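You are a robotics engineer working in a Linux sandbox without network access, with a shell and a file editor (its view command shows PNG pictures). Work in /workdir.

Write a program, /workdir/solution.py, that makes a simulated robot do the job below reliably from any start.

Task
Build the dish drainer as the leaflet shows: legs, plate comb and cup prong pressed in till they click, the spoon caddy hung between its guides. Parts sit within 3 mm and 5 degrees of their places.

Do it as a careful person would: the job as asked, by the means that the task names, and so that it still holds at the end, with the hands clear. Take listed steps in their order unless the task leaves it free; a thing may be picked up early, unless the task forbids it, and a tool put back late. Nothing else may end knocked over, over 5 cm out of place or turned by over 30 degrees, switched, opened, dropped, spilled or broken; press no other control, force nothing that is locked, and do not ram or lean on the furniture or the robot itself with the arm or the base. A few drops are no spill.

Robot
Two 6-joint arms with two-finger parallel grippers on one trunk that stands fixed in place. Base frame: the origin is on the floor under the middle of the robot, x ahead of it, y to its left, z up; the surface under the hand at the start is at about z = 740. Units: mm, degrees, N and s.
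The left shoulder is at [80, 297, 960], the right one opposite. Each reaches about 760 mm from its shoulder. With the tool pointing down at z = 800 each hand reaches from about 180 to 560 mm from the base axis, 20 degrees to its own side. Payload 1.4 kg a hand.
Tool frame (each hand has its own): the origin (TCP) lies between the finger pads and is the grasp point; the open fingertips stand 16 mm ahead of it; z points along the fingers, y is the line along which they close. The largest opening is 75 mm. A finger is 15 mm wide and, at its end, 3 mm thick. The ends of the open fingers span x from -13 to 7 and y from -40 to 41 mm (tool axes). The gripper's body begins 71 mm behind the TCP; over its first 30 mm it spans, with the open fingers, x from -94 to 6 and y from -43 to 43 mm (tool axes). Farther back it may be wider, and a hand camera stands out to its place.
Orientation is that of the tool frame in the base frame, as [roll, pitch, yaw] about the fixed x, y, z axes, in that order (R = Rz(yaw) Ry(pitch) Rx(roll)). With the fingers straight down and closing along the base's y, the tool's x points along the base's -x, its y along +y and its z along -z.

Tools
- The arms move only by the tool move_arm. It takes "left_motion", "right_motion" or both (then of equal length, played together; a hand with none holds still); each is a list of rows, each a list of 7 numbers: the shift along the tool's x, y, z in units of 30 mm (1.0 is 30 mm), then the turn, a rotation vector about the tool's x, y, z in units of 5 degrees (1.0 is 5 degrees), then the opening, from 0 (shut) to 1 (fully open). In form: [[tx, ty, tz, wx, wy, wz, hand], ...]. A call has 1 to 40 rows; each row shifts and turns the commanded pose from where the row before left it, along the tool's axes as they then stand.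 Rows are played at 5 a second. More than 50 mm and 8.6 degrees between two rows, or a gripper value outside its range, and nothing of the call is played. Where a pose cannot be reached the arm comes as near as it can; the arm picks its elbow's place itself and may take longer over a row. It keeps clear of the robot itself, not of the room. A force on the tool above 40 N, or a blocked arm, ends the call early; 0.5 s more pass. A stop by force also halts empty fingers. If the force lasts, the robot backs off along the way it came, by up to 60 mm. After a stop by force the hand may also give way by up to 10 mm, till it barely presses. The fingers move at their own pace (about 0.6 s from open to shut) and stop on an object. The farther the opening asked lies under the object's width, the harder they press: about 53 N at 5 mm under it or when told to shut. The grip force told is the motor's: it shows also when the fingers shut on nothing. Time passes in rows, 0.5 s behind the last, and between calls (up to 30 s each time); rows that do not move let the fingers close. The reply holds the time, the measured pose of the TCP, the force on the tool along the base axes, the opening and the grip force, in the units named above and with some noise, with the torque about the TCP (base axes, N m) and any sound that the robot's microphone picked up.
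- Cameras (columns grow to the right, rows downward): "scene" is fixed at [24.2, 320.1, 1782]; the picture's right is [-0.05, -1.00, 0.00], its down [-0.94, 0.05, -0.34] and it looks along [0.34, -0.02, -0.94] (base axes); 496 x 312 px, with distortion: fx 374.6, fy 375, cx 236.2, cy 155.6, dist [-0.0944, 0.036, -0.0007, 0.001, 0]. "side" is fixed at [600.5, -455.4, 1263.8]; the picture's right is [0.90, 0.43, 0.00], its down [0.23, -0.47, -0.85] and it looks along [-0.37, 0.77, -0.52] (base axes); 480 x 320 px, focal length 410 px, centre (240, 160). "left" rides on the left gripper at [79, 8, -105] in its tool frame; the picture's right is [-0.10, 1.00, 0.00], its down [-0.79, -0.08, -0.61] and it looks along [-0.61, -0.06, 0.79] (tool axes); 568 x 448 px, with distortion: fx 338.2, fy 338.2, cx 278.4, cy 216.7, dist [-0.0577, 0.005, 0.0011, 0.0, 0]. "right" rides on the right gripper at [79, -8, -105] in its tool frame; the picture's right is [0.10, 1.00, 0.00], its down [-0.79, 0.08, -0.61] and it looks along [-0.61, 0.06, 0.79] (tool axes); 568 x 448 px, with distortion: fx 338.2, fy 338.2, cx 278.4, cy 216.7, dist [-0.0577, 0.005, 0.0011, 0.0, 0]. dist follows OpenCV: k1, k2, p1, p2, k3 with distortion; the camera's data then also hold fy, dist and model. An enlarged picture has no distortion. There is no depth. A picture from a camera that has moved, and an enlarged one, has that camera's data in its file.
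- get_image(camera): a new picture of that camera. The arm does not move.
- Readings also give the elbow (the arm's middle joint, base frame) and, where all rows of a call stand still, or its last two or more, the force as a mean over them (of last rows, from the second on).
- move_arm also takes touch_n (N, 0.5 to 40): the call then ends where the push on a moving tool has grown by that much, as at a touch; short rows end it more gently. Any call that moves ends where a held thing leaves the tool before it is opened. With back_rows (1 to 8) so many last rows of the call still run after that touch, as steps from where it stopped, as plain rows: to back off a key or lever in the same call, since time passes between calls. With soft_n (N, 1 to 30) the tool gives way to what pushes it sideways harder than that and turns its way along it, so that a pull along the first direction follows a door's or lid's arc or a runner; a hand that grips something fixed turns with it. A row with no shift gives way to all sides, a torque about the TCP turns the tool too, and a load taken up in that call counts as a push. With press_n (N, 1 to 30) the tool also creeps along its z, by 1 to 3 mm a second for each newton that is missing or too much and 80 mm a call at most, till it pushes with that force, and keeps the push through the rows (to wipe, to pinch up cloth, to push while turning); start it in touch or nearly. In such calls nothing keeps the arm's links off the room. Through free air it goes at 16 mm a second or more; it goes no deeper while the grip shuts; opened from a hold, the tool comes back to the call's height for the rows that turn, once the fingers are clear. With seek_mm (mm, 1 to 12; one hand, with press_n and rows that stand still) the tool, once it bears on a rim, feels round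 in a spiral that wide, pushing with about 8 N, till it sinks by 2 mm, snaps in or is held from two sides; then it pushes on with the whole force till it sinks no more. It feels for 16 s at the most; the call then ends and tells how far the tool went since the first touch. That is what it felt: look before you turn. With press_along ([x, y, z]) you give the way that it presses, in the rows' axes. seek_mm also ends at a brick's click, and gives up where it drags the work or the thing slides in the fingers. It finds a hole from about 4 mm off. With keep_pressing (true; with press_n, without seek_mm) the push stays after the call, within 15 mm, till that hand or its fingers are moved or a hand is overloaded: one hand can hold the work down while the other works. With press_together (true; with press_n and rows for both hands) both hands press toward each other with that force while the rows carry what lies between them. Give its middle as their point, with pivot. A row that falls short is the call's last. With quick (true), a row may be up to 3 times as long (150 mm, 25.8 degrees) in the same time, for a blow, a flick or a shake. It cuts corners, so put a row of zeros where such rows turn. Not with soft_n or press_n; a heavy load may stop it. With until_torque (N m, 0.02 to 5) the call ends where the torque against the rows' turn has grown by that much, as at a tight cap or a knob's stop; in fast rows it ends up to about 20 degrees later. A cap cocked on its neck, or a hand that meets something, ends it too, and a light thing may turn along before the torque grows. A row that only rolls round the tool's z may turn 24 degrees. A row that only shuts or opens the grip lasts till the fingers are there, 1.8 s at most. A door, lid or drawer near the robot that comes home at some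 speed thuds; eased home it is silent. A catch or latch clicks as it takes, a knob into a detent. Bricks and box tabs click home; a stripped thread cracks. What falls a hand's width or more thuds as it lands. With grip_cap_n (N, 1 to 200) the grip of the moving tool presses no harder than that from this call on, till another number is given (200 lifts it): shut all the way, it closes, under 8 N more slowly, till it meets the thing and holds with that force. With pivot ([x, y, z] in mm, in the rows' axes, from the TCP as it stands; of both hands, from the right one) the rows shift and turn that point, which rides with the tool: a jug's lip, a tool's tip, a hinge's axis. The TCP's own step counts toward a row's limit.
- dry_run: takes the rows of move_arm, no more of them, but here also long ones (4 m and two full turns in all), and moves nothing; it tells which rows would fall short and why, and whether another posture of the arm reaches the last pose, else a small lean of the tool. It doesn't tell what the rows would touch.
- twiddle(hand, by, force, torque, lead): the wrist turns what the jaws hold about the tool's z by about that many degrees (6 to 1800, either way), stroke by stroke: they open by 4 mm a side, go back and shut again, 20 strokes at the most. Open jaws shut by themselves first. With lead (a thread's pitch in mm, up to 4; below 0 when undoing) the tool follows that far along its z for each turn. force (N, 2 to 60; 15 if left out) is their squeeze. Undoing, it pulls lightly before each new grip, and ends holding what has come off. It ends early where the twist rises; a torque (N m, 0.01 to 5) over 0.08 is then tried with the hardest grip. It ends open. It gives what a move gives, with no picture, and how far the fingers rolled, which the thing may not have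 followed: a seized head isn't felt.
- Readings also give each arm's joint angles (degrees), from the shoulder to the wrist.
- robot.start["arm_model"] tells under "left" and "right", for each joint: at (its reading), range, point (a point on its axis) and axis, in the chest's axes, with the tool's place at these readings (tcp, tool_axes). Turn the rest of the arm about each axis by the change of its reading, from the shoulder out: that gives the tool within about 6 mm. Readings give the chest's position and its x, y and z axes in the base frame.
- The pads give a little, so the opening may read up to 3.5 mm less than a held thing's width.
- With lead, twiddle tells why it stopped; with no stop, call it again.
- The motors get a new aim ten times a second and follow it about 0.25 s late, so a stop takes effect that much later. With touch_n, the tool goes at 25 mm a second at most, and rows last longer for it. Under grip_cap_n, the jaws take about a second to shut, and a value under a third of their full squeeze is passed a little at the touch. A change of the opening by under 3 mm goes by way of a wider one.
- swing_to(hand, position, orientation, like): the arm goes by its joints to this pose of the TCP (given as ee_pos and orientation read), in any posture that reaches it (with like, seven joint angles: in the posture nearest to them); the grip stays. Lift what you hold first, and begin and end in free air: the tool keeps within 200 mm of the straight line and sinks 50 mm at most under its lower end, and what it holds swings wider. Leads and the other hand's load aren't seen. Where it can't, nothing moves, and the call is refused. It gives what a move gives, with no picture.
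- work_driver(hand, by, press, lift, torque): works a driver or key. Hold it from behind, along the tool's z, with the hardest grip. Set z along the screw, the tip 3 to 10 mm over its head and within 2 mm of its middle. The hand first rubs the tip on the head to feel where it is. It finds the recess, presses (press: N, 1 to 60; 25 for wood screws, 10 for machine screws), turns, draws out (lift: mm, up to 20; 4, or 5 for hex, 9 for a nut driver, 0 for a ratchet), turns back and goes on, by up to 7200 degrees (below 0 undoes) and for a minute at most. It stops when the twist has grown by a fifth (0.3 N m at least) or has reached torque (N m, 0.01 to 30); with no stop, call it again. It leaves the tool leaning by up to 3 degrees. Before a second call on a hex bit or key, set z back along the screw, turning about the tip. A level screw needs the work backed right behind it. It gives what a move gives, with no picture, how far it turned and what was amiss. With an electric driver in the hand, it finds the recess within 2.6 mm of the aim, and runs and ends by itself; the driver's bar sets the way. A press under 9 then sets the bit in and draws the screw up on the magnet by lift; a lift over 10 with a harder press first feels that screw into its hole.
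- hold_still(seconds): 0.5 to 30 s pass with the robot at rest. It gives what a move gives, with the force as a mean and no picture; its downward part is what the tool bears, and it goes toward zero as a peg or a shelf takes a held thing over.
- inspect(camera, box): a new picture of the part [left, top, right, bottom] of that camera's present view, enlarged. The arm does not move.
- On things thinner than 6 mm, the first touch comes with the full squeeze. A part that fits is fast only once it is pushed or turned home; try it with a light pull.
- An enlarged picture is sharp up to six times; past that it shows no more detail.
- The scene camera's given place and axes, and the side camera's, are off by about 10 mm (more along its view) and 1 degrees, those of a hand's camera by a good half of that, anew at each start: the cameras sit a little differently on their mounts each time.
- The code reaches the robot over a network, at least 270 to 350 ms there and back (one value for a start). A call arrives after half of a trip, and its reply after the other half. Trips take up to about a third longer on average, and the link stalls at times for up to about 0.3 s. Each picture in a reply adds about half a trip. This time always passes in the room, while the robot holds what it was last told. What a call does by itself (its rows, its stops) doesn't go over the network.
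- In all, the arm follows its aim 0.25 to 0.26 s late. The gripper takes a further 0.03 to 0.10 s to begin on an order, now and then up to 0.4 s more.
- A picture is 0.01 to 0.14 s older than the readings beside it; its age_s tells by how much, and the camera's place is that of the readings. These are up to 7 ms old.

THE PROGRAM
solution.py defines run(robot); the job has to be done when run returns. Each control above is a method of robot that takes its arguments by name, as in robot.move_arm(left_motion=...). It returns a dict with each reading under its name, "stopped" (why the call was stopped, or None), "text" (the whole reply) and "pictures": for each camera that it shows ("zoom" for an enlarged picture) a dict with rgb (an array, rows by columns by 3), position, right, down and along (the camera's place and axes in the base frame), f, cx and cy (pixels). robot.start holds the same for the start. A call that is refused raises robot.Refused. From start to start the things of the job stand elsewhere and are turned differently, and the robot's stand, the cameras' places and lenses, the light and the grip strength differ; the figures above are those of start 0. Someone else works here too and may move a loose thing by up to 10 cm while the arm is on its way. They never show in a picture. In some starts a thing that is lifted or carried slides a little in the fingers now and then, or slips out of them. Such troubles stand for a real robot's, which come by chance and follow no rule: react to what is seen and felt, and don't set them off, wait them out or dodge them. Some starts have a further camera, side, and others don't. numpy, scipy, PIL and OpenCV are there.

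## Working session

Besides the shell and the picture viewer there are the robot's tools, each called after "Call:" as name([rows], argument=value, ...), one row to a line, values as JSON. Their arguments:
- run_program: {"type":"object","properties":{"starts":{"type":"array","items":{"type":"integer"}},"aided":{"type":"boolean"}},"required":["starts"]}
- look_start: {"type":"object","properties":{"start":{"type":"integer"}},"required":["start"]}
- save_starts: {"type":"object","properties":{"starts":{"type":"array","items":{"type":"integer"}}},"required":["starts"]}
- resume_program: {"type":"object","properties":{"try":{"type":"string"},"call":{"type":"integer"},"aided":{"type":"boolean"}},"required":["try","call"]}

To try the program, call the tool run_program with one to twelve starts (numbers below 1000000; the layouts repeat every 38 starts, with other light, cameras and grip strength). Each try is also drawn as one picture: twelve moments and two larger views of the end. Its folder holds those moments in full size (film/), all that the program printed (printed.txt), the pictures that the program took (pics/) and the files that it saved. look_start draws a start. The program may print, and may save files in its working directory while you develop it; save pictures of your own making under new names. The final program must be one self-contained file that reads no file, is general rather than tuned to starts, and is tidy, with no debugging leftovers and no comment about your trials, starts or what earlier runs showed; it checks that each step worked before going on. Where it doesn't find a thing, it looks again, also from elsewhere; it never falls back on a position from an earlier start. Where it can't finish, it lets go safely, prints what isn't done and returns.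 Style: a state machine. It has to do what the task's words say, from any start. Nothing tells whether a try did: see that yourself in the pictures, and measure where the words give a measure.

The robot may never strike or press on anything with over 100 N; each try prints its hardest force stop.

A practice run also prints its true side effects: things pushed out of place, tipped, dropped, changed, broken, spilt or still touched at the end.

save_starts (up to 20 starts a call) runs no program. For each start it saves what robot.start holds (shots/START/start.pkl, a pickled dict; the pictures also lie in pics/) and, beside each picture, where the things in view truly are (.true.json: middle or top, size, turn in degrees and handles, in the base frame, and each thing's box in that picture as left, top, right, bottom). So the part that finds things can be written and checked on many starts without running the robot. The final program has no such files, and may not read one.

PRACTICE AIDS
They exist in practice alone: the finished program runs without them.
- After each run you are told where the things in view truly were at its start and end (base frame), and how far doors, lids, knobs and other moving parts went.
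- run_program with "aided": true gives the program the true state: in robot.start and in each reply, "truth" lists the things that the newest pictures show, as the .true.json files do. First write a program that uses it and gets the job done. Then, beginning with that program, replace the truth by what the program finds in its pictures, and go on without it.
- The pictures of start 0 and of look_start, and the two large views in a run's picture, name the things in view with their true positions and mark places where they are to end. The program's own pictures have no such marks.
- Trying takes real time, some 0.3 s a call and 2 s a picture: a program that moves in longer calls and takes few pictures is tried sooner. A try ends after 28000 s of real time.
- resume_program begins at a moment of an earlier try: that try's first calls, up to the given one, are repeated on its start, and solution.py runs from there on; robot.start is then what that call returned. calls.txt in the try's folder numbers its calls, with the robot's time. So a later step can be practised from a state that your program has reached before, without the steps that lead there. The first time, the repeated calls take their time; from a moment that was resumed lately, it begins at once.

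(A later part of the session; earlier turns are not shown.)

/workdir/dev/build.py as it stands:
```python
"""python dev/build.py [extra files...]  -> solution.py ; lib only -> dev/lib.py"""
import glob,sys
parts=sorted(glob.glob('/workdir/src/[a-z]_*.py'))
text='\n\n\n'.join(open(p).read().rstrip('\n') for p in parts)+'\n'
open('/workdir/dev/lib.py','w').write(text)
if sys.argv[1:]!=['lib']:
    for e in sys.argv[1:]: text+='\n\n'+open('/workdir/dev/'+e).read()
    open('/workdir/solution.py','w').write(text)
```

```bash
cd /workdir/dev; python build.py dbg.py; cat dbg.py; cat ../src/d_parts.py
```

```text
# ---- development wrapper: records calls, draws fits
import pickle as _pk, os as _os, time as _time, traceback as _tb
np.set_printoptions(precision=1, suppress=True, linewidth=200)
def _pack(r):
    if not isinstance(r,dict) or not r.get('pictures'): return r
    return dict(r,pictures={k:dict(p,rgb=cv2.imencode('.png',p['rgb'])[1]) for k,p in r['pictures'].items()})
class Rec:
    def __init__(s, robot):
        s._r=robot; s.start=robot.start; s.Refused=robot.Refused; s.log=[]; s.truth=[]; s.t=0
    def __getattr__(s, name):
        f=getattr(s._r,name)
        def g(**k):
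            if len(s.log)>1000: raise SystemError('too many calls')
            try: r=f(**k)
            except s.Refused as e: s.log.append((name,k,str(e))); LOG('REFUSED',name,e); raise
            s.log.append((name,k,_pack(r)));s.t=r.get('time',s.t)
            if 'pictures' not in r or not r['pictures']:
                x={a:b for a,b in r.items() if not a.startswith(('left','right','chest','stopped in','stops so')) and a not in('text','time','pictures','truth') and b}
                if x: LOG('  EXTRA',x)
            else: s.truth=r.get('truth') or []
            return r
        return g
_REC=None; _LOG=[]; _OV={}; _SUM=[]; _J=[]
def LOG(*a): _LOG.append('[%d] '%len(_REC.log)+' '.join(str(round(x,2) if isinstance(x,float) else x) for x in a))
def _draw(S,camera,view,shape,pose,ok,bl,name):
    n=len(_REC.log)
    if _OV.get('v') is not view: _OV.update(v=view,im=cv2.resize(view.rgb,None,fx=2,fy=2,interpolation=cv2.INTER_CUBIC))
    im=_OV['im'];m=Match(view,shape,pose,bl)
    for q in ((m.pixels[m.weight>.1]+.5)*2-.5).round().astype(int): im[q[1]:q[1]+2,q[0]:q[0]+2]=(0,0,255) if ok else (255,0,0)
    cv2.imwrite('ov_%03d.jpg'%n,im[...,::-1],[1,88])
def _true(th):
    ts=[t for t in _REC.truth if t['name'].endswith(th.name)]
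    return min(ts,key=lambda t:norm(t['centre']-th.centre())) if ts else None
def _terr(th):
    t=_true(th);return '' if t is None else apply(th.pose(),th.kind.shape.centre)-t['centre']
_obs=Scene.observe
def _observe(S,camera,view,thing,*a,**k):
    before=inv(camera.pose())@thing.pose();fits=[];f0=S.fit
    def fit(*a,**k):
        f=f0(*a,**k);fits.append(f);return f
    S.fit=fit
    try: r=_obs(S,camera,view,thing,*a,**k)
    finally: del S.fit
    if fits[0] is not None:
        now=inv(camera.pose())@thing.pose()
        LOG('   see',camera.name,thing.name+'*'*isinstance(thing.parent,Arm),{True:'ok',False:'NO',None:'??'}[r],' '.join('%.2f/%d'%(f.score,f.amount) for f in fits if f),to_move(inv(before)@now),'T',_terr(thing))
        _draw(S,camera,view,thing.shape,now,r,S.blockers(camera,thing),thing.name)
    return r
Scene.observe=_observe
def _wrap(cls,name,pre=None,post=None):
    f=getattr(cls,name)
    def g(s,*a,**k):
        if pre: pre(s,*a,**k)
        r=f(s,*a,**k)
        if post: post(s,r,*a,**k)
        return r
    g.__name__=name;setattr(cls,name,g)
def _state(name):
    def pre(s):
        LOG('STATE',name,s.part and s.part.name,'t=%.0f'%_REC.t);_J[:]=[s]
        if name=='approach': _SUM.append(' %s:%s'%(s.part.name[:3],s.arm.hand[0]))
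        if name in('set_down','recover'): _SUM.append({'set_down':'_','recover':'!'}[name])
        if name=='release': LOG('  height',s.height())
    _wrap(Job,name,pre)
for _n in 'survey search calibrate choose approach grip carry set_down seat press pull release recover finish verify'.split():
    if hasattr(Job,_n): _state(_n)
_wrap(Job,'replan',post=lambda s,r:LOG('PLAN',s.part.name,s.arm.hand,s.plan.cost,'lean',180-tilt_of(s.plan.grasp.pose),s.plan.grasp.pose[:3,3],'w',s.plan.grasp.width,s.plan.final,pose_on(s.plan.support,s.plan.seat)[:3,3]))
def _lowered(a,r,goal,points,tol=None):
    m=a.miss(goal,points);LOG('  lower',r,tol,'miss',m.mean(0),'max',norm(m[:,:2]).max(),'rot',to_move(goal@inv(a.pose()))[3:],'F',a.force,'h',_J[0].height() if a.held else '')
    if tol is None and a.held and _J[0].plan.final: _SUM.append('(%.0f)'%_J[0].height())
_wrap(Arm,'lower',post=_lowered)
_wrap(Arm,'nudge',pre=lambda a,m,p:setattr(a,'_p',a.pose()),post=lambda a,r,m,p:LOG('      nudge',m,'went',apply(a.pose()@inv(a._p),p)-p,'F',a.force))
_wrap(Arm,'push',post=lambda a,r,g,p,f:(LOG('  push',f,'miss',a.miss(g,(0,0,0)),'F',a.force,a.sounds),f>2 and 'snap' in a.sounds and _SUM.append('*%d'%f)))
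_wrap(Arm,'set_opening',post=lambda a,r,*x:LOG('  width',a.width,a.force))
_wrap(Finder,'rate',post=lambda s,r,c,v,th,g,f:r.worth>0 and LOG('   rate',c.name,th.name,r.worth))
_wrap(Finder,'find',post=lambda s,r,c,th:LOG('FIND',c.name,th.name,r,th.centre(),tilt_of(th.pose())))
_wrap(Setback,'__init__',pre=lambda s,t:LOG('SETBACK',t))
_run=run
def run(robot):
    global _REC
    _REC=Rec(robot);t=_time.time();c=_time.process_time()
    try: _run(_REC)
    except Exception: print(_tb.format_exc()[-900:]); LOG(_tb.format_exc())
    finally:
        open('log.txt','w').write('\n'.join(_LOG)+'\n')
        if not _os.environ.get('REPLAY'): _pk.dump(dict(start=robot.start,log=_REC.log),open('rec.pkl','wb'))
        print(''.join(_SUM),'| wall %.0f cpu %.0f'%(_time.time()-t,_time.process_time()-c))
# ---------------------------------------------------------------------------------------------- the kit, the hands
# A part's frame is at the middle of its foot, z up.

QUADRANTS = ((1, 1), (-1, 1), (-1, -1), (1, -1))
POSTS = [(115 * a, 70 * b) for a, b in QUADRANTS]
SOCKETS = [shift(x, y, 8) for x, y in POSTS]                            # a leg's places on the pan
HOLDERS = [shift(30 * a - 50, 30 * b - 50, 6) for a, b in QUADRANTS]    # a leg's places on the tray
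BASKET_SEAT = shift(z=72)                                               # on the pan
BASKET_PLACES = {'comb': shift(-50, 0, 5), 'prong': shift(75, 0, 5), 'caddy': shift(60, -115.5, -14.5)}

# How a part goes in. gates: the heights over its seat at which it must be in line. entered: the height under which
# it has gone in. feet: the points that must meet. wall: the side on which it slides down along a wall.
Fitting = namedtuple('Fitting', 'gates entered feet clicks wall', defaults=(False, np.zeros(2)))
FITTINGS = {'leg': Fitting([14], 9, [(0, 0, 0)], True),
            'basket': Fitting([13], 4, [(x, y, 0) for x, y in POSTS]),
            'comb': Fitting([9], 6, [(-33, 0, 0), (33, 0, 0)], True),
            'prong': Fitting([9], 7.2, [(0, 0, 0)], True),
            'caddy': Fitting([18, 6], 3.5, [(-20, 28, 60), (20, 28, 60)], False, np.array([0.0, 1.0]))}


def pan_shape():
    return Shape([rounded(142.5, 97.5, 15.5, 0, 18, rounded(139.8, 94.8, 13.5, 4, 18))]
                 + [tube(12.1, 6.3, 4, 22, x, y) for x, y in POSTS], 4)


def stand_shape():
    """The pan with its four legs."""
    legs = [Solid(apply(socket, solid.corners)) for socket in SOCKETS for solid in kind('leg').shape.solids[:2]]
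    return Shape(kind('pan').shape.solids + legs, 4)


def tray_shape():
    return Shape([rounded(135, 135, 17, 0, 10.6, rounded(132.4, 132.4, 15, 4, 10.6))]
                 + [lathe([(10.2, 4), (10.2, 20)], *holder[:2, 3]) for holder in HOLDERS], 5)


def basket_shape():
    solids = [box(-135, 135, -90, 90, *z, box(-131.5, 131.5, -86.5, 86.5, *z)) for z in ((45.8, 58), (0, 10.2))]
    solids.append(box(-131.5, 131.5, -26, 26, 0, 4.8))
    for k in (-1, 1):
        solids += [box(x - 5.6, x + 5.6, k * 90, k * 86.5, 10.2, 45.8) for x in np.linspace(-128.6, 128.6, 14)]
        solids += [box(k * 135, k * 131.5, y - 5.6, y + 5.6, 10.2, 45.8) for y in np.linspace(-80, 80, 9)]
    solids += [box(x - 5.3, x + 5.3, -86.5, 86.5, 0, 4.5) for x in range(-95, 96, 19)]
    solids += [tube(17, 5.6, 0, 12, x, y) for x, y in POSTS]
    solids += [lathe([(4, 4.8), (4, 11.5), (2.9, 14)], x, sides=12) for x in (-83, -17, 75)]
    solids += [box(x - 2.7, x + 2.7, -90, -86.5, 58, 64) for x in (36, 84)]
    return Shape(solids, 7)


def leg_shape():
    return Shape([lathe(profile, sides=40) for profile in (
        [(9.55, 14), (9.55, 64)], [(5, 64), (5, 74.3), (3.1, 77)], [(5, 0), (6, 2), (6, 14)])], 2.5)


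def comb_shape():
    fin = [(19.9, 4.6)] + [(7.9 + 12 * np.cos(a), 43 + 12 * np.sin(a)) for a in np.linspace(0, np.pi / 2, 6)]
    return Shape([box(0, k * 60, -22, 22, 0, 4.6, lathe([(4.5, 0), (4.5, 4.6)], k * 33)) for k in (-1, 1)]
                 + [Solid([(x + a * 1.9, b * y, z) for y, z in fin for a, b in QUADRANTS])
                    for x in range(-44, 45, 22)], 3)


def prong_shape():
    return Shape([lathe(profile, sides=40) for profile in (
        [(16, 0), (16, 11)], [(9.5, 11), (9.3, 45), (7, 82), (4, 87)])], 2.5)


def caddy_shape():
    return Shape([rounded(27.6, 24.8, 6.4, 0, 75, rounded(25.1, 22.3, 4.6, 3, 75)),
                  box(-20, 20, 23, 33, 72.5, 75), box(-20, 20, 30, 33, 54.4, 72.5)], 3)


def leaflet_shape():
    shape = Shape([Solid([(x, y, z) for x in (-210, 210) for y, z in ((-96, 0), (-94, 0), (94, 265), (96, 265))])], 8)
    shape.cloud = np.vstack([np.linspace((x, -95, 0), (x, 95, 265), 30) for x in range(-210, 211, 15)])
    return shape


Grasp = namedtuple('Grasp', 'pose width opening cost')   # the tool's pose in the part's frame
LEANS = (0, 10, 18, 25, 30, 35, 40, 45, 50)


def grasps_at(x, y, z, headings, width, opening, cost=0.0):
    return [Grasp(pointing_down(x, y, z, heading, lean), width, opening, cost + ((lean - 12) / 20) ** 2)
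            for heading in headings for lean in LEANS]


def tip_grasps(x, y, z, headings, width, opening, back):
    """Grasps from all round, with the TCP held back from the point, for a part that lies."""
    return [Grasp(pointing_down(x, y, z, heading, lean) @ shift(z=-back), width, opening, 4)
            for heading in headings for lean in range(-180, 180, 10)]


def basket_grasps():
    """Pinches of the top rail; the nearer to the basket's middle, the less it tips."""
    places = [(x, k * 88.2, 0) for x in (0, -30, 30, -60, 60, -90) for k in (-1, 1) if (x, k) != (30, -1)]
    places += [(k * 133.2, y, 90) for y in (0, -40, 40) for k in (-1, 1)]
    return [grasp for x, y, heading in places for grasp in
            grasps_at(x, y, 49, (heading, heading + 180), 3.5, 30, abs(y if heading else x) / 25 + heading / 45)]


def caddy_grasps():
    grasps = grasps_at(0, -4, 65, (90, -90), 55, 75)
    for heading in (90, -90):
        grasps += sum((grasps_at(k * 26.4, -heading / 20, 67, (heading,), 2.5, 22, 1) for k in (-1, 1)), [])
    return grasps + grasps_at(-5, -23.5, 67, (0,), 2.5, 22, 0.7) + grasps_at(5, -23.5, 67, (180,), 2.5, 22, 0.7)


# turns: those that leave the part the same. rests: the ways it can stand or lie, upright first.
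# rescues: further grasps, for when the usual ones won't do.
Kind = namedtuple('Kind', 'name shape colour turns rests grasps rescues')

# Where the edges hardly tell how a thing is turned: the number of such turns, and the marks that do tell.
MARKS = {'basket': (2, 'teal', [(36, -88, 61), (84, -88, 61)]),
         'tray': (4, 'white', [holder[:3, 3] + (0, 0, 50) for holder in HOLDERS])}


@lru_cache(None)
def kind(name):
    build, colour, symmetry, grasps, lying, rescues = {
        'pan': (pan_shape, 'grey', 2, [], [], []),
        'tray': (tray_shape, 'yellow', 1, [], [], []),
        'leaflet': (leaflet_shape, 'white', 1, [], [], []),
        'basket': (basket_shape, 'white', 1, basket_grasps(), [], []),
        'leg': (leg_shape, 'white', 24, grasps_at(0, 0, 46, (0,), 19, 42),
                [rot(0, 90)], tip_grasps(0, 0, 50, (0,), 19, 36, 9)),
        'prong': (prong_shape, 'teal', 24, grasps_at(0, 0, 38, (0,), 19, 46) + grasps_at(0, 0, 54, (0,), 19, 46, 1),
                  [rot(0, 97)], tip_grasps(0, 0, 44, (0,), 19, 40, 6)),
        'comb': (comb_shape, 'teal', 2, grasps_at(0, 0, 47, (90,), 4, 15) + grasps_at(0, 0, 36, (0,), 40, 64),
                 [rot(0, 93), rot(0, 180)], tip_grasps(0, 0, 40, (90,), 4, 16, 0) + tip_grasps(0, 0, 20, (0,), 42, 64, 0)),
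        'caddy': (caddy_shape, 'teal', 1, caddy_grasps(), [rot(0, 90), rot(0, -82), rot(1, 90), rot(1, -90), rot(0, 180)],
                  tip_grasps(0, 0, 45, (90, -90), 55, 75, 0) + tip_grasps(0, 0, 30, (0, 180), 50, 75, 0)),
    }[name]
    turns = np.array([rot(2, 360 * k / symmetry) for k in range(symmetry)])
    return Kind(name, build(), colour, turns, [np.eye(4)] + lying, grasps, rescues)


def resting(shape, rest, x, y, floor, yaw):
    """The pose of a shape that rests on a floor with its centre over (x, y)."""
    turned = rot(2, yaw) @ rest
    return shift(*(x, y) - apply(turned, shape.centre)[:2], floor - apply(turned, shape.corners)[:, 2].min()) @ turned


def yaws_of(kind_, rest, step):
    """The turns about the vertical that make a difference to a thing that rests this way."""
    if kind_.name == 'leaflet':
        return np.arange(-135, -44, step)       # it faces its reader
    return np.arange(0, 360 / (len(kind_.turns) if abs(rest[2, 2]) > 0.99 else 1), step)


# Sections through a finger, from its tip: z, front x, back x, inner y, outer y.
FINGER = ((15.0, 4.4, -2.9, 0.1, 1.9), (14.8, 6.85, -6.4, 0.1, 2.1), (-9.8, 7.2, -26.4, 0.45, 6.2),
          (-18.7, 7.8, -34.5, 1.2, 8.3), (-36.7, 7.9, -49.3, 2, 16))
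FINGER_ROOM = ((16, 7, -7, 0, 3), (-20, 8, -36, 0, 10), (-38, 8, -58, 0, 20), (-57, 8, -94, 0, 33))


def finger_solids(sections, width):
    return [Solid([(x, k * (width / 2 + y), z) for z, *spans in pair for x in spans[:2] for y in spans[2:]])
            for k in (-1, 1) for pair in zip(sections, sections[1:])]


@lru_cache(None)
def gripper_body(width, with_camera=True):
    """All that rides on the wrist: the fingers, their racks, the motor, and the camera on its rod."""
    rack = max(width / 2 + 33, 80 - width / 2)
    solids = finger_solids(FINGER_ROOM, width) + [box(-94, 6, -rack, rack, -72, -57), box(-94, 6, -43, 43, -100, -71),
                                                  lathe([(34, -100), (34, -200)], -44, sides=8)]
    return Body(solids + with_camera * [box(-10, 80, -12, 12, -140, -105), box(74, 102, -22, 22, -134, -102)])


LINK_BODIES = {1: Body([box(-35, 35, -42, 42, -35, 300)]),
               2: Body([box(-35, 90, -36, 36, -35, 95), box(90, 278, -34, 34, 27, 93)]),
               3: Body([box(-33, 105, -35, 35, -35, 80)])}
```

```bash
cd /workdir; cat src/e_belief.py src/f_arm.py
```

```text
# ---------------------------------------------------------------------------------------------- what is known where

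class Belief:
    """A Kalman filter over the errors of all frames."""

    def __init__(self):
        self.frames, self.cov = [], np.zeros((0, 0))

    def add(self, frame, sigmas):
        self.frames.append(frame)
        self.cov = block_diag(self.cov, np.diag(np.square(sigmas)))
        return slice(len(self.cov) - len(sigmas), len(self.cov))

    def sensitivity(self, frame, seen_from):
        """How the errors move one frame against another, in the first one's axes."""
        slope = np.zeros((6, len(self.cov)))
        for sign, link in ((1, frame), (-1, seen_from)):
            while link is not None:
                slope[:, link.slot] += sign * link.twists()
                link = link.parent
        return adjoint(inv(frame.pose())) @ slope

    def learn(self, slope, cov, move, information):
        """Takes in a fit that went by this move from a guess with this covariance."""
        shared = self.cov @ slope.T
        errors = shared @ np.linalg.solve(cov, move)
        self.cov -= shared @ np.linalg.solve(np.eye(len(cov)) + information @ cov, information) @ shared.T
        self.cov = (self.cov + self.cov.T) / 2
        for frame in self.frames:
            frame.correct(errors[frame.slot])

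    def restate(self, slot, slope, fresh):
        """Makes some errors a linear function of all, plus fresh uncertainty."""
        shared = slope @ self.cov
        own = shared @ slope.T + fresh
        self.cov[slot], self.cov[:, slot] = shared, shared.T
        self.cov[slot, slot] = own


class Frame:
    """An uncertain pose that rides on a parent frame (None: the room)."""

    def __init__(self, belief, parent, local, sigmas):
        self.belief, self.parent, self.local = belief, parent, local
        self.slot = belief.add(self, sigmas)

    def pose(self):
        return pose_on(self.parent, self.local)

    def twists(self):
        return adjoint(self.pose())

    def correct(self, move):
        self.local = self.local @ from_move(move)


class Camera(Frame):
    def __init__(self, belief, name, picture, arm=None):
        view = View(picture)
        self.name, self.lens = name, view
        self.moment, self.views = None, []
        if arm is None:
            super().__init__(belief, None, view.told, (10, 10, 15, 1, 1, 1))
        else:
            super().__init__(belief, arm, inv(arm.read_pose) @ view.told, (4, 4, 10, 0.4, 0.4, 0.4))


class Thing(Frame):
    def __init__(self, belief, name):
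        super().__init__(belief, None, np.eye(4), np.zeros(6))
        self.name, self.kind, self.shape = name, kind(name), kind(name).shape
        self.found = self.fitted = False
        self.looks = 0      # how often the hand's camera has seen it sit the same way in that hand

    def centre(self):
        return apply(self.pose(), self.shape.centre)

    def covers(self, points):
        """Whether the points are within the thing's outline, seen from above."""
        return self.found & (abs(apply(inv(self.pose()), points)[..., :2]) < self.shape.high[:2]).all(-1)

    def spread(self, sideways, up, tilt, turn):
        """A covariance in the thing's own axes, from uncertainties about its centre in the room's."""
        slope = adjoint(inv(self.pose()) @ shift(*self.centre())) * (sideways, sideways, up, tilt, tilt, turn)
        if len(self.kind.turns) > 2:
            slope[5] = 0
        return slope @ slope.T

    def holder(self):
        return None if isinstance(self.parent, Thing) else self.parent

    def unsettle(self, cov):
        """Allows for the thing, and what it is fitted to, having moved."""
        self.looks = 0
        if self.fitted:
            self.parent.unsettle(adjoint(self.local) @ cov @ adjoint(self.local).T)
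        else:
            self.belief.cov[self.slot, self.slot] += cov

    def jostle(self):
        self.unsettle(self.spread(0.7, 0, 0, 0.3))

    def put(self, parent, local, *sigmas):
        """Forgets where the thing was; what it is fitted to comes along."""
        self.found = True
        if self.fitted:
            self.parent.put(parent, local @ inv(self.local), *sigmas)
        else:
            self.parent, self.local, self.looks = parent, local, 0
            self.belief.restate(self.slot, np.zeros((6, len(self.belief.cov))), self.spread(*sigmas))

    def ride_on(self, parent, *sigmas):
        """Hands the thing to another parent, where it is."""
        self.belief.restate(self.slot, self.belief.sensitivity(self, parent), self.spread(*sigmas))
        self.looks = 0
        self.parent, self.local = parent, self.pose() if parent is None else inv(parent.pose()) @ self.pose()

    def feel(self, support, seat, sigmas):
        """Takes in that touch puts the thing at this pose on the support, as far as the sigmas say."""
        slope = self.belief.sensitivity(self, support)
        cov = slope @ self.belief.cov @ slope.T + 1e-4 * np.eye(6)
        gap = to_move(inv(self.pose()) @ pose_on(support, seat))
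        noise = np.diag(np.square(sigmas))
        self.belief.learn(slope, cov, cov @ np.linalg.solve(cov + noise, gap), np.linalg.inv(noise))


def pose_on(support, seat):
    return seat if support is None else support.pose() @ seat
# ----------------------------------------------------------------------------------------------------------- arms

class Setback(Exception):
    """A step didn't go as it should; the job looks again and goes on."""


class Arm(Frame):
    """One arm. As a frame it is the true tool, which differs from the readings by a shift of the base and, in each
    joint, an offset, sag under weight, backlash and a rest that changes with the posture."""

    STIFFNESS = np.array([1.2, 1.15, 1.4, 0.19, 0.19, 0.19])    # N m a degree
    FRICTION = np.array([0.2, 0.65, 0.5, 0.2, 0.27, 0.33])      # degrees that a moving joint trails its command
    TRIM = np.array([0.05, -0.15, -0.1, 0, 0, 0])               # and that a joint at rest does
    WOBBLE = np.array([0.1, 0.07, 0.07, 0.15, 0.15, 0.15])

    def __init__(self, belief, robot, hand):
        super().__init__(belief, None, None, np.r_[12, 12, 12, 0.7, 0.7, 0.7, 3, 2, 2, 0, 0.04, 0.06, 0.3, 0.3, 0,
                                                   0.07, 0.03, 0.03, 0.07, 0.07, 0.07, self.WOBBLE])
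        self.robot, self.hand = robot, hand
        self.errors = np.r_[np.zeros(9), 0, 0.05, 0.1, 0.6, 0.5, 0, -0.14, np.zeros(11)]
        self.held, self.sounds, self.camera = None, '', None
        self.command = self.pose_in(robot.start)
        self.read(robot.start)
        self.opening = self.width

    def pose_in(self, reply):
        pose = shift(*reply[self.hand + '_ee_pos'])
        pose[:3, :3] = Rotation.from_euler('xyz', reply[self.hand + '_orientation'], degrees=True).as_matrix()
        return pose

    def read(self, reply):
        self.reply = reply
        self.read_pose = self.pose_in(reply)
        self.joints = solve_joints(self.hand, self.read_pose)
        if np.isnan(self.joints).any():
            angles, mirror = reply[self.hand + '_joint angles'], -SIDE[self.hand]
            self.joints = np.array([mirror * angles[0], angles[1], angles[3], angles[4],
                                    mirror * (90 - angles[5]), mirror * angles[6]])
        self.lag = np.nan_to_num(solve_joints(self.hand, self.command) - self.joints)
        self.width = reply[self.hand + '_grip_width']
        self.force = np.array(reply.get(self.hand + '_mean force') or reply[self.hand + '_contact_force'])
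        self.causes = self.error_causes(self.joints, self.lag)
        self.correct(0)

    def error_causes(self, joints, lag=0):
        rubbing = np.clip(lag, -self.FRICTION, self.FRICTION)
        load = weight_torques(self.hand, joints) - self.STIFFNESS * (lag - rubbing)
        return np.array([np.ones(6), load, rubbing / self.FRICTION, np.ones(6)])

    def joint_errors(self, causes):
        return (causes * self.errors[3:].reshape(4, 6)).sum(0)

    def correct(self, errors):
        self.errors = self.errors + errors
        self.links = shift(*self.errors[:3]) @ link_frames(self.hand, self.joints + self.joint_errors(self.causes))
        self.local = self.links[-1]

    def twists(self):
        joints = np.transpose([adjoint(link)[:, 3 + axis] for link, axis in zip(self.links, JOINT_AXES)])
        return np.hstack([np.eye(6, 3)] + [joints * cause for cause in self.causes])

    def joints_for(self, poses):
        """The readings at which the true tool has this pose; for an array of poses, nearly so."""
        true = solve_joints(self.hand, shift(*-self.errors[:3]) @ poses)
        near = true - self.joint_errors(self.error_causes(np.array([0, 70, 70, 20, 0, 0])))
        return near if true.ndim > 1 else true - self.joint_errors(self.error_causes(near))

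    def joints_near(self, pose):
        """The same for one pose, which is drawn in where the arm would be too straight to feel forces."""
        inward = (arm_base(self.hand) - pose[:3, 3]) * (1, 1, 0)
        for way in range(0, 80, 2):
            joints = self.joints_for(shift(*way * inward / norm(inward)) @ pose)
            if joints[2] > 33:
                return joints
        raise Setback(f'the {self.hand} arm is too short')

    def take(self, reply):
        before = self.joints
        self.read(reply)
        kept = 0.98 * np.exp(-norm(self.joints - before) / 40)
        slot = slice(self.slot.stop - 6, self.slot.stop)
        self.belief.restate(slot, kept * np.eye(len(self.belief.cov))[slot], np.diag((1 - kept ** 2) * self.WOBBLE ** 2))
        self.correct(np.r_[np.zeros(21), (kept - 1) * self.errors[-6:]])
        self.sounds += str(reply.get('heard') or '')

    def play(self, path):
        """Commands these joint angles, a row for each, or more where the step is too long for one."""
        rows, poses = [], [self.command]
        for joints in path:
            if np.isnan(joints).any():
                raise Setback(f'the {self.hand} arm is too short')
            start = poses[-1]
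            move = to_move(inv(start) @ tool_pose(self.hand, np.clip(joints + self.TRIM, JOINT_LOW, JOINT_HIGH)))
            count = int(max(norm(move[:3]) / 48, norm(move[3:]) / 8.3)) + 1
            for k in range(count):
                poses.append(start @ from_move(move * (k + 1) / count))
                step = to_move(inv(poses[-2]) @ poses[-1])
                rows.append([*(step[:3] / 30).tolist(), *(step[3:] / 5).tolist(), min(self.opening / 75, 1.0)])
        for first in range(0, len(rows), 40):
            reply = self.robot.move_arm(**{self.hand + '_motion': rows[first:first + 40]})
            self.command = poses[min(first + 40, len(rows))]
            if reply['stopped']:
                self.command = self.pose_in(reply)
            self.take(reply)
            if reply['stopped']:
                raise Setback(reply['stopped'])

    def aim(self):
        """The joint angles that the arm is being told."""
        return self.joints + self.lag - self.TRIM

    def travel(self, waypoints, pace=1.0):
        """Goes through these joint angles, easing in and out."""
        waypoints = np.array([self.aim(), *waypoints])
        poses = [tool_pose(self.hand, joints) for joints in waypoints]
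        moves = np.array([to_move(inv(a) @ b) for a, b in zip(poses, poses[1:])])
        rows = np.r_[0, np.cumsum(np.maximum(norm(moves[:, :3]) / 26, norm(moves[:, 3:]) / 5) + 1e-6)] / pace
        times = rows[-1] * np.sin(np.linspace(0, np.pi / 2, int(rows[-1]) + 3)[1:]) ** 2
        self.play(np.transpose([np.interp(times, rows, column) for column in waypoints.T]))

    def line_to(self, pose, pace=0.5):
        """Moves the tool straight to the pose, leading each joint by what friction holds it back."""
        start = self.pose()
        move = to_move(inv(start) @ pose)
        path = np.array([self.joints_near(start @ from_move(move * share)) for share in np.linspace(0, 1, 7)[1:]])
        self.travel(path + np.clip((path - self.joints) / 0.4, -1, 1) * self.FRICTION, pace)

    def rise(self, height):
        self.line_to(shift(z=height) @ self.pose())

    def nudge(self, move, point):
        """Adds a small move, in the room's axes and about the point, to the command."""
        moved = shift(*point) @ from_move(move) @ shift(*-point) @ self.pose()
        self.play([self.aim() + self.joints_for(moved) - self.joints_for(self.pose())])

    def miss(self, goal, points):
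        """The way from the tool's pose to the goal, for each of the points, which ride on the tool."""
        return apply(goal, points) - apply(self.pose(), points)

    def lower(self, goal, points, tolerance=None):
        """Sinks to the goal in small steps; with a tolerance, it steers the points sideways to within that.
        False if something holds the tool up."""
        unanswered, waits, free_force = 0, 0, np.clip(self.force[2], -1, 2)
        for _ in range(40):
            misses = self.miss(goal, points)
            above, aside = -misses[:, 2].mean(), norm(misses[:, :2]).max()
            wait = tolerance is not None and aside > tolerance + max(above, 0) / 3 + waits / 10
            if above < 1 and not wait:
                return True
            move = np.zeros(6)
            if tolerance is not None:
                move = np.r_[0.55 * misses.mean(0), (0.25, 0.25, 0.5) * to_move(goal @ inv(self.pose()))[3:]]
            move[2] = -min(0.6 * above, 0 if wait else 3.5)
            self.nudge(move, apply(self.pose(), points).mean(0))
            sunk = max(above + self.miss(goal, points)[:, 2].mean(), 0)
            unanswered = max(unanswered - move[2] - 2.5 * sunk, 0)
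            waits += wait
            if unanswered > 8 or unanswered > 1 and self.force[2] > free_force + 4.5 or waits > 12:
                break
        return False

    def push(self, goal, point, force):
        """Bears down at the point, with the tool held at the goal sideways."""
        goal = shift(z=self.pose()[2, 3] - goal[2, 3]) @ goal
        joints = self.joints_for(goal) + joint_torques(self.links[:6], point, (0, 0, -force)) / self.STIFFNESS
        self.play([self.aim() + (joints - self.aim()) * share for share in (0.33, 0.67, 1, 1)])

    def set_opening(self, opening, rows=5):
        self.opening = opening
        self.play([self.aim()] * rows)
```

```bash
cd /workdir; cat src/g_scene.py src/h_find.py
```

```text
# -------------------------------------------------------------------------------------------------------- looking

class Scene:
    """The arms, cameras and things, and the looking that keeps them up to date."""

    FIT_NOISE = np.diag(np.square([0.15, 0.15, 0.25, 0.08, 0.08, 0.05]))
    SURE, SEEN, GONE = 0.55, 0.36, 0.3      # scores of a fit

    def __init__(self, robot):
        self.robot, self.belief = robot, Belief()
        self.arms = [Arm(self.belief, robot, hand) for hand in SIDE]
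        pictures = {name: robot.start['pictures'].get(name) or self.picture(name) for name in ('scene', *SIDE)}
        for arm in self.arms:
            arm.camera = Camera(self.belief, arm.hand, pictures[arm.hand], arm)
        self.overhead = Camera(self.belief, 'scene', pictures['scene'])
        self.things = [Thing(self.belief, name) for name in
                       ('tray', 'leaflet', 'basket', 'pan', 'comb', 'caddy', 'prong', 'leg', 'leg', 'leg', 'leg')]
        self.tray, self.leaflet, self.basket, self.pan, self.comb, self.caddy, self.prong, *self.legs = self.things
        self.large, self.inserts = self.things[:4], [self.comb, self.prong, self.caddy]
        self.parts = self.legs + [self.basket] + self.inserts       # in the leaflet's order

    def goals(self, part):
        """The places (support, seat) where a part belongs."""
        if part.name == 'leg':
            return [(self.pan, socket) for socket in SOCKETS]
        if part is self.basket:
            return [(self.pan, BASKET_SEAT @ turn) for turn in self.pan.kind.turns if all(leg.fitted for leg in self.legs)]
        return [(self.basket, BASKET_PLACES[part.name])] if part.name in BASKET_PLACES and self.basket.fitted else []

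    def join_stand(self):
        """Once all legs are in, the pan and they are seen as one thing."""
        if all(leg.fitted and leg in self.things for leg in self.legs):
            self.things, self.pan.shape = self.large + [self.comb, self.caddy, self.prong], stand_shape()

    def free_seats(self, part):
        """The places made for a part, those on the tray too, that no other part is in."""
        others = [thing.pose()[:3, 3] for thing in self.things if thing.found and thing.kind is part.kind and thing is not part]
        return [(support, seat) for support, seat in [(self.tray, holder) for holder in HOLDERS if part.name == 'leg'] + self.goals(part)
                if support.found and all(norm((support.pose() @ seat)[:3, 3] - other) > 15 for other in others)]

    def sits_at(self, part, support, seat):
        """Whether the part is within what the job allows of this place."""
        middle = shift(*part.shape.centre)
        off = to_move(inv(pose_on(support, seat) @ middle) @ part.pose() @ middle)
        return part.parent is support and norm(off[:3]) < 2.8 and norm(off[3:]) < min(4.5, 150 / part.shape.radius)

    def picture(self, name):
        return self.robot.get_image(camera=name)['pictures'][name]

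    def view(self, camera, point=None, radius=0.0):
        """A picture, enlarged round the point if one is given. One taken since the arms last moved will do."""
        moment = max(arm.reply['time'] for arm in self.arms)
        if camera.moment != moment:
            camera.moment, camera.views = moment, []
        lens, corners, suitable = camera.lens, None, [view for view in camera.views if view.f[0] < 1.05 * camera.lens.f[0]]
        if point is not None:
            seen = apply(inv(camera.pose()), point)
            half = max(radius * lens.f[0] * norm(seen) / max(seen[2], 1) ** 2, lens.size[1] / 12)
            if lens.shows(seen) and half < lens.size[1] / 2.4:
                middle = np.clip(lens.project(seen), half, lens.size - half)
                corners = np.r_[middle - half, middle + half].astype(int).tolist()
                suitable = [view for view in camera.views if view.f[0] > 0.35 * lens.f[0] * lens.size[1] / half
                            and view.shows(seen + 0.6 * radius * np.array([(1, 1, 0), (-1, -1, 0)])).all()]
        if not suitable:
            suitable = [View(self.robot.inspect(camera=camera.name, box=corners)['pictures']['zoom'] if corners
                             else self.picture(camera.name))]
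            camera.views += suitable
        return suitable[-1]

    def blockers(self, camera, thing):
        """What may hide the thing. The basket's slats would be mistaken for its edges, so it hides all behind it."""
        basket = self.basket
        within = thing in self.inserts and (thing.holder() or thing.parent is basket or basket.covers(thing.centre()))
        bodies = [(Body([basket.shape.bounds]), basket.pose(), 1.5) if other is basket and not within else
                  (other.shape, other.pose(), -0.5 if other in self.large else 0.7)
                  for other in self.things if other.found and other is not thing]
        for arm in self.arms:
            bodies.append((gripper_body(round(arm.width), camera is not arm.camera), arm.pose(), 0.5))
            if camera is not arm.camera:
                bodies += [(body, arm.links[link], 0) for link, body in LINK_BODIES.items()]
        return [(body, inv(camera.pose()) @ pose, margin) for body, pose, margin in bodies]

    def doubt(self, camera, frame):
        """The covariance of a frame's pose as the camera sees it."""
        slope = self.belief.sensitivity(frame, camera)
        cov = slope @ self.belief.cov @ slope.T + self.FIT_NOISE
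        if camera is self.overhead:     # from that far, depth and tilt hardly show
            sight = apply(inv(frame.pose()), camera.pose()[:3, 3]) / 150
            cov += block_diag(np.outer(sight, sight), 0.1 * (np.eye(3) - np.outer(sight, sight) / (sight @ sight)))
        return cov

    def fit(self, camera, view, thing, slack=0):
        return fit_shape(view, thing.shape, inv(camera.pose()) @ thing.pose(), self.doubt(camera, thing) + slack,
                         self.blockers(camera, thing))

    def accept(self, camera, frame, fit):
        move = to_move(inv(frame.pose()) @ camera.pose() @ fit.pose)
        self.belief.learn(self.belief.sensitivity(frame, camera), self.doubt(camera, frame), move, fit.information)

    def observe(self, camera, view, thing):
        """True if the picture shows the thing about where it should be, False if not, None if it can't tell.
        The thing is taken to have shifted a little where that fits clearly better."""
        best, best_slack = self.fit(camera, view, thing), None
        if best is None:
            return None
        in_own_hand = thing.holder() is not None and thing.holder() is camera.parent
        if thing.holder():
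            shifts = [(2, 2, 3, 3), (5, 6, 10, 6)] if in_own_hand else []
        elif thing in self.large:
            shifts = [(2, 0.2, 0.1, 1)] if best.amount > 60 else []
        else:
            shifts = [] if thing.fitted else [(2.5, 0.5, 1, 2)]
        for sigmas in shifts[:1 + (best.score < self.SURE)]:
            slack = thing.spread(*sigmas)
            fit = self.fit(camera, view, thing, slack)
            if fit.amount > 0.6 * best.amount and fit.score > max(best.score, self.SEEN) + 0.04 + luck(fit):
                best, best_slack = fit, slack
        if best.score < self.SEEN + luck(best):
            return False if best.score < min(self.SEEN - luck(best), self.GONE) else None
        if best_slack is not None:
            thing.unsettle(best_slack)
        thing.looks += in_own_hand
        if thing.looks <= 3 or not in_own_hand:
            self.accept(camera, thing, best)
        return True

    def observe_all(self, camera, view, target=None):
        """Observes all that a picture shows, a held thing first, then by how much shows of each. Small things other
        than the target are left out while they could be mistaken for each other."""
        def rank(thing):
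            shown = view.shows(apply(inv(camera.pose()) @ thing.pose(), thing.shape.cloud)).mean()
            return thing.holder() is not None, shown * thing.shape.radius

        return {thing: self.observe(camera, view, thing) for thing in sorted(self.things, key=rank, reverse=True)
                if thing.found and thing is not self.leaflet
                and (thing is target or thing in self.large or np.trace(self.doubt(camera, thing)[:3, :3]) < 150)}

    def check(self, *things):
        """Observes things that are close together in an enlarged picture from overhead."""
        view = self.view(self.overhead, things[0].centre(), things[0].shape.radius + 25)
        return {thing: self.observe(self.overhead, view, thing) for thing in things}

    def loose(self):
        """The things that can get elsewhere by themselves; the basket stands for all that it is built up with."""
        return [thing for thing in self.things if not thing.holder() and not (thing.fitted and FITTINGS[thing.name].clicks)
                and not (thing is self.pan and self.basket.fitted)]

    def missing(self):
        return [thing for thing in self.things if not thing.found and thing is not self.leaflet]

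    def see_fingers(self, arm, view):
        """Finds the fingers in a picture of the hand's own camera, which tells how that camera sits."""
        fingers = Shape(finger_solids(FINGER, arm.width), 1.5, outline_only=True)
        fit = fit_shape(view, fingers, inv(arm.camera.local), self.doubt(arm.camera, arm), ())
        if fit is not None and fit.score > self.SEEN:
            self.accept(arm.camera, arm, fit._replace(information=fit.information / 2))
# -------------------------------------------------------------------------------------------------------- finding

Guess = namedtuple('Guess', 'parent local sigmas')
Candidate = namedtuple('Candidate', 'worth guess view pose', defaults=(0.0, None, None, None))
first = itemgetter(0)


class Finder:
    """Finds things whose place isn't known: patches of their colour are tried against their shape."""

    CERTAIN, LIKELY = 0.87, 0.72    # worths of a candidate

    def __init__(self, scene):
        self.scene = scene

    def unexplained(self, camera, view, thing):
        """Where the picture has the thing's colour and no known thing accounts for that."""
        alike = view.likeness(thing.kind.colour)
        for other in self.scene.things:
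            colours = {thing.kind.colour, other.kind.colour}
            similar = len(colours) == 1 or colours == {'grey', 'white'} and thing.name != 'leg' or other.name == 'leaflet'
            if similar and other.found and other is not thing and not (thing.fitted and other is thing.parent):
                alike *= 1 - view.silhouette(other.shape.solids, inv(camera.pose()) @ other.pose())
        return alike

    def patches(self, camera, thing):
        """The likeliest places (x, y, floor): the thing's colour in a patch of its size, and not round about."""
        basket, grid, found = self.scene.basket, ground_grid(thing.shape.radius / 10), []
        floors = [(TABLE + BASKET_SEAT[2, 3] * thing.fitted, True)]
        if thing in self.scene.inserts and basket.found:
            floors.append((basket.pose()[2, 3] + 5, basket.covers(grid)))
        self.scene.view(camera)
        maps = [(view, self.unexplained(camera, view, thing)) for view in sorted(camera.views, key=lambda view: view.f[0])]
        for floor, allowed in floors:
            points = apply(inv(camera.pose()), grid + (0, 0, floor + 0.7 * thing.shape.centre[2]))
            ground = np.zeros(grid.shape[:2], np.float32)
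            for view, alike in maps:
                ground = np.where(view.shows(points), sample(alike, view.project(points)), ground)
            around = [ndimage.shift(cv2.blur(ground, (3, 3)), (11 * np.cos(a), 11 * np.sin(a)), order=0, mode='nearest')
                      for a in np.arange(16) * np.pi / 8]
            blobs = (cv2.GaussianBlur(ground, (0, 0), 3.5) - np.sort(around, axis=0)[9:13].mean(0)) * allowed
            found += [(value, *grid[row, column, :2], floor) for value, (column, row) in peaks(blobs, 4, 5) if value > 0.03]
        return [place for _, *place in sorted(found, reverse=True)[:4]]

    def guesses(self, camera, view, thing, x, y, floor):
        """The ways of resting near a place in which the thing's edges suit the picture best."""
        scene, back, rated = self.scene, inv(camera.pose()), []
        blockers = scene.blockers(camera, thing)
        if thing.shape.radius < 100 and (scene.tray.covers((x, y, TABLE)) or scene.pan.covers((x, y, TABLE))):
            floor = max(floor, TABLE + 4)
        for rest in thing.kind.rests:
            sigmas = (5, 3, 6, 8) if tilt_of(rest) else (5, 0.3, 0.1, 6)
            for yaw in yaws_of(thing.kind, rest, 7.5 if thing.shape.radius > 100 else 15):
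                pose = resting(thing.shape, rest, x, y, floor, yaw)
                match = yaw < 360 / MARKS.get(thing.name, (1,))[0] and Match(view, thing.shape, back @ pose, blockers)
                if match and match.amount > LEAST_EDGE:
                    pixels = view.project(apply(back, apply(pose, thing.shape.centre) + np.eye(3, k=-1)))
                    slope = (pixels[1:] - pixels[0]).T
                    size = thing.shape.radius * norm(slope.T).max()
                    rated += [(value, Guess(None, shift(*np.linalg.solve(slope, way)) @ pose, sigmas))
                              for value, way in match.slide(0.6 * size, int(np.clip(size / 40, 2, 5)), 1)]
        return [guess for _, guess in sorted(rated, key=lambda pair: -pair[0])[:6]]

    def rate(self, camera, view, thing, guess, former):
        """What the guess is worth, by its edges and by how much more of its colour is within its outline than outside."""
        thing.put(guess.parent, guess.local, *guess.sigmas)
        fit, thing.found = self.scene.fit(camera, view, thing), False
        if fit is None or fit.score < self.scene.SEEN + 1.5 * luck(fit):
            return Candidate()
        alike, inside = self.unexplained(camera, view, thing), view.silhouette(thing.shape.solids, fit.pose)
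        near = cv2.dilate(inside, np.ones((3, 3)), iterations=2 + int(np.sqrt(inside.sum()) / 12)) - inside
        agreement = (alike * inside).sum() / (inside.sum() + 1) - (alike * near).sum() / (near.sum() + 1)
        turn = self.turn_by_marks(camera, view, thing, fit.pose, former) if thing.name in MARKS else np.eye(4)
        if turn is None or agreement < 0.1:
            return Candidate()
        worth = fit.score + min(agreement, 0.3) + 0.1 * agreement + 0.1 * (guess.parent is not None)
        return Candidate(worth, guess._replace(local=guess.local @ turn), view, fit.pose @ turn)

    def turn_by_marks(self, camera, view, thing, pose, former):
        """The turn that puts the thing's marks where the picture has them. Where that isn't clear, the one that comes
        nearest to its former pose, if it had one."""
        count, colour, marks = MARKS[thing.name]
        log = np.log(view.smooth + 4)
        tint = cv2.dilate(log[..., 1] - log[..., 0] if colour == 'teal' else view.likeness(colour), np.ones((5, 5)))
        turns = [rot(2, 360 * k / count) for k in range(count)]
        shown = [sample(tint, view.project(apply(pose @ turn, marks))).min() for turn in turns]
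        if np.diff(np.sort(shown))[-1] > 0.1:
            return turns[np.argmax(shown)]
        return None if former is None else max(turns, key=lambda turn: np.trace(inv(former) @ camera.pose() @ pose @ turn))

    def find(self, camera, thing):
        """Looks closely at the thing's seats, then at what may be it in the whole picture. True if it is found."""
        scene, best = self.scene, Candidate()
        former, thing.found = thing.pose(), False
        known = former if former[2, 3] > 0 else None
        for support, seat in [] if thing.fitted else scene.free_seats(thing):
            if best.worth < self.CERTAIN:
                view = scene.view(camera, apply(support.pose() @ seat, thing.shape.centre), thing.shape.radius + 15)
                best = max(best, self.rate(camera, view, thing, Guess(support, seat, (0.7, 1, 1.5, 1)), known), key=first)
        for x, y, floor in self.patches(camera, thing) if best.worth < self.CERTAIN else ():
            if best.worth < self.CERTAIN:
                view = scene.view(camera, (x, y, floor + thing.shape.centre[2]), thing.shape.radius + 30)
                best = max([best] + [self.rate(camera, view, thing, guess, known)
                                     for guess in self.guesses(camera, view, thing, x, y, floor)], key=first)
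        if best.worth > self.LIKELY:
            self.adopt(camera, thing, best)
        else:
            thing.put(None, former, 5, 1, 1, 3)
            thing.found = False
        return thing.found

    def adopt(self, camera, thing, candidate):
        """A guess that came from the picture itself says nothing of where the thing is; the fit alone does."""
        scene, (parent, local, (sideways, up, tilt, turn)) = self.scene, candidate.guess
        thing.put(parent, local, sideways if parent else 100, up, tilt, turn if parent else 30)
        scene.accept(camera, thing, refine(candidate.view, thing.shape, inv(camera.pose()) @ thing.pose(),
                                           scene.doubt(camera, thing), scene.blockers(camera, thing), candidate.pose, 1))
        if thing not in scene.large and parent is None and scene.tray.covers(thing.centre()):
            thing.ride_on(scene.tray, 0, 0, 0, 0)
```

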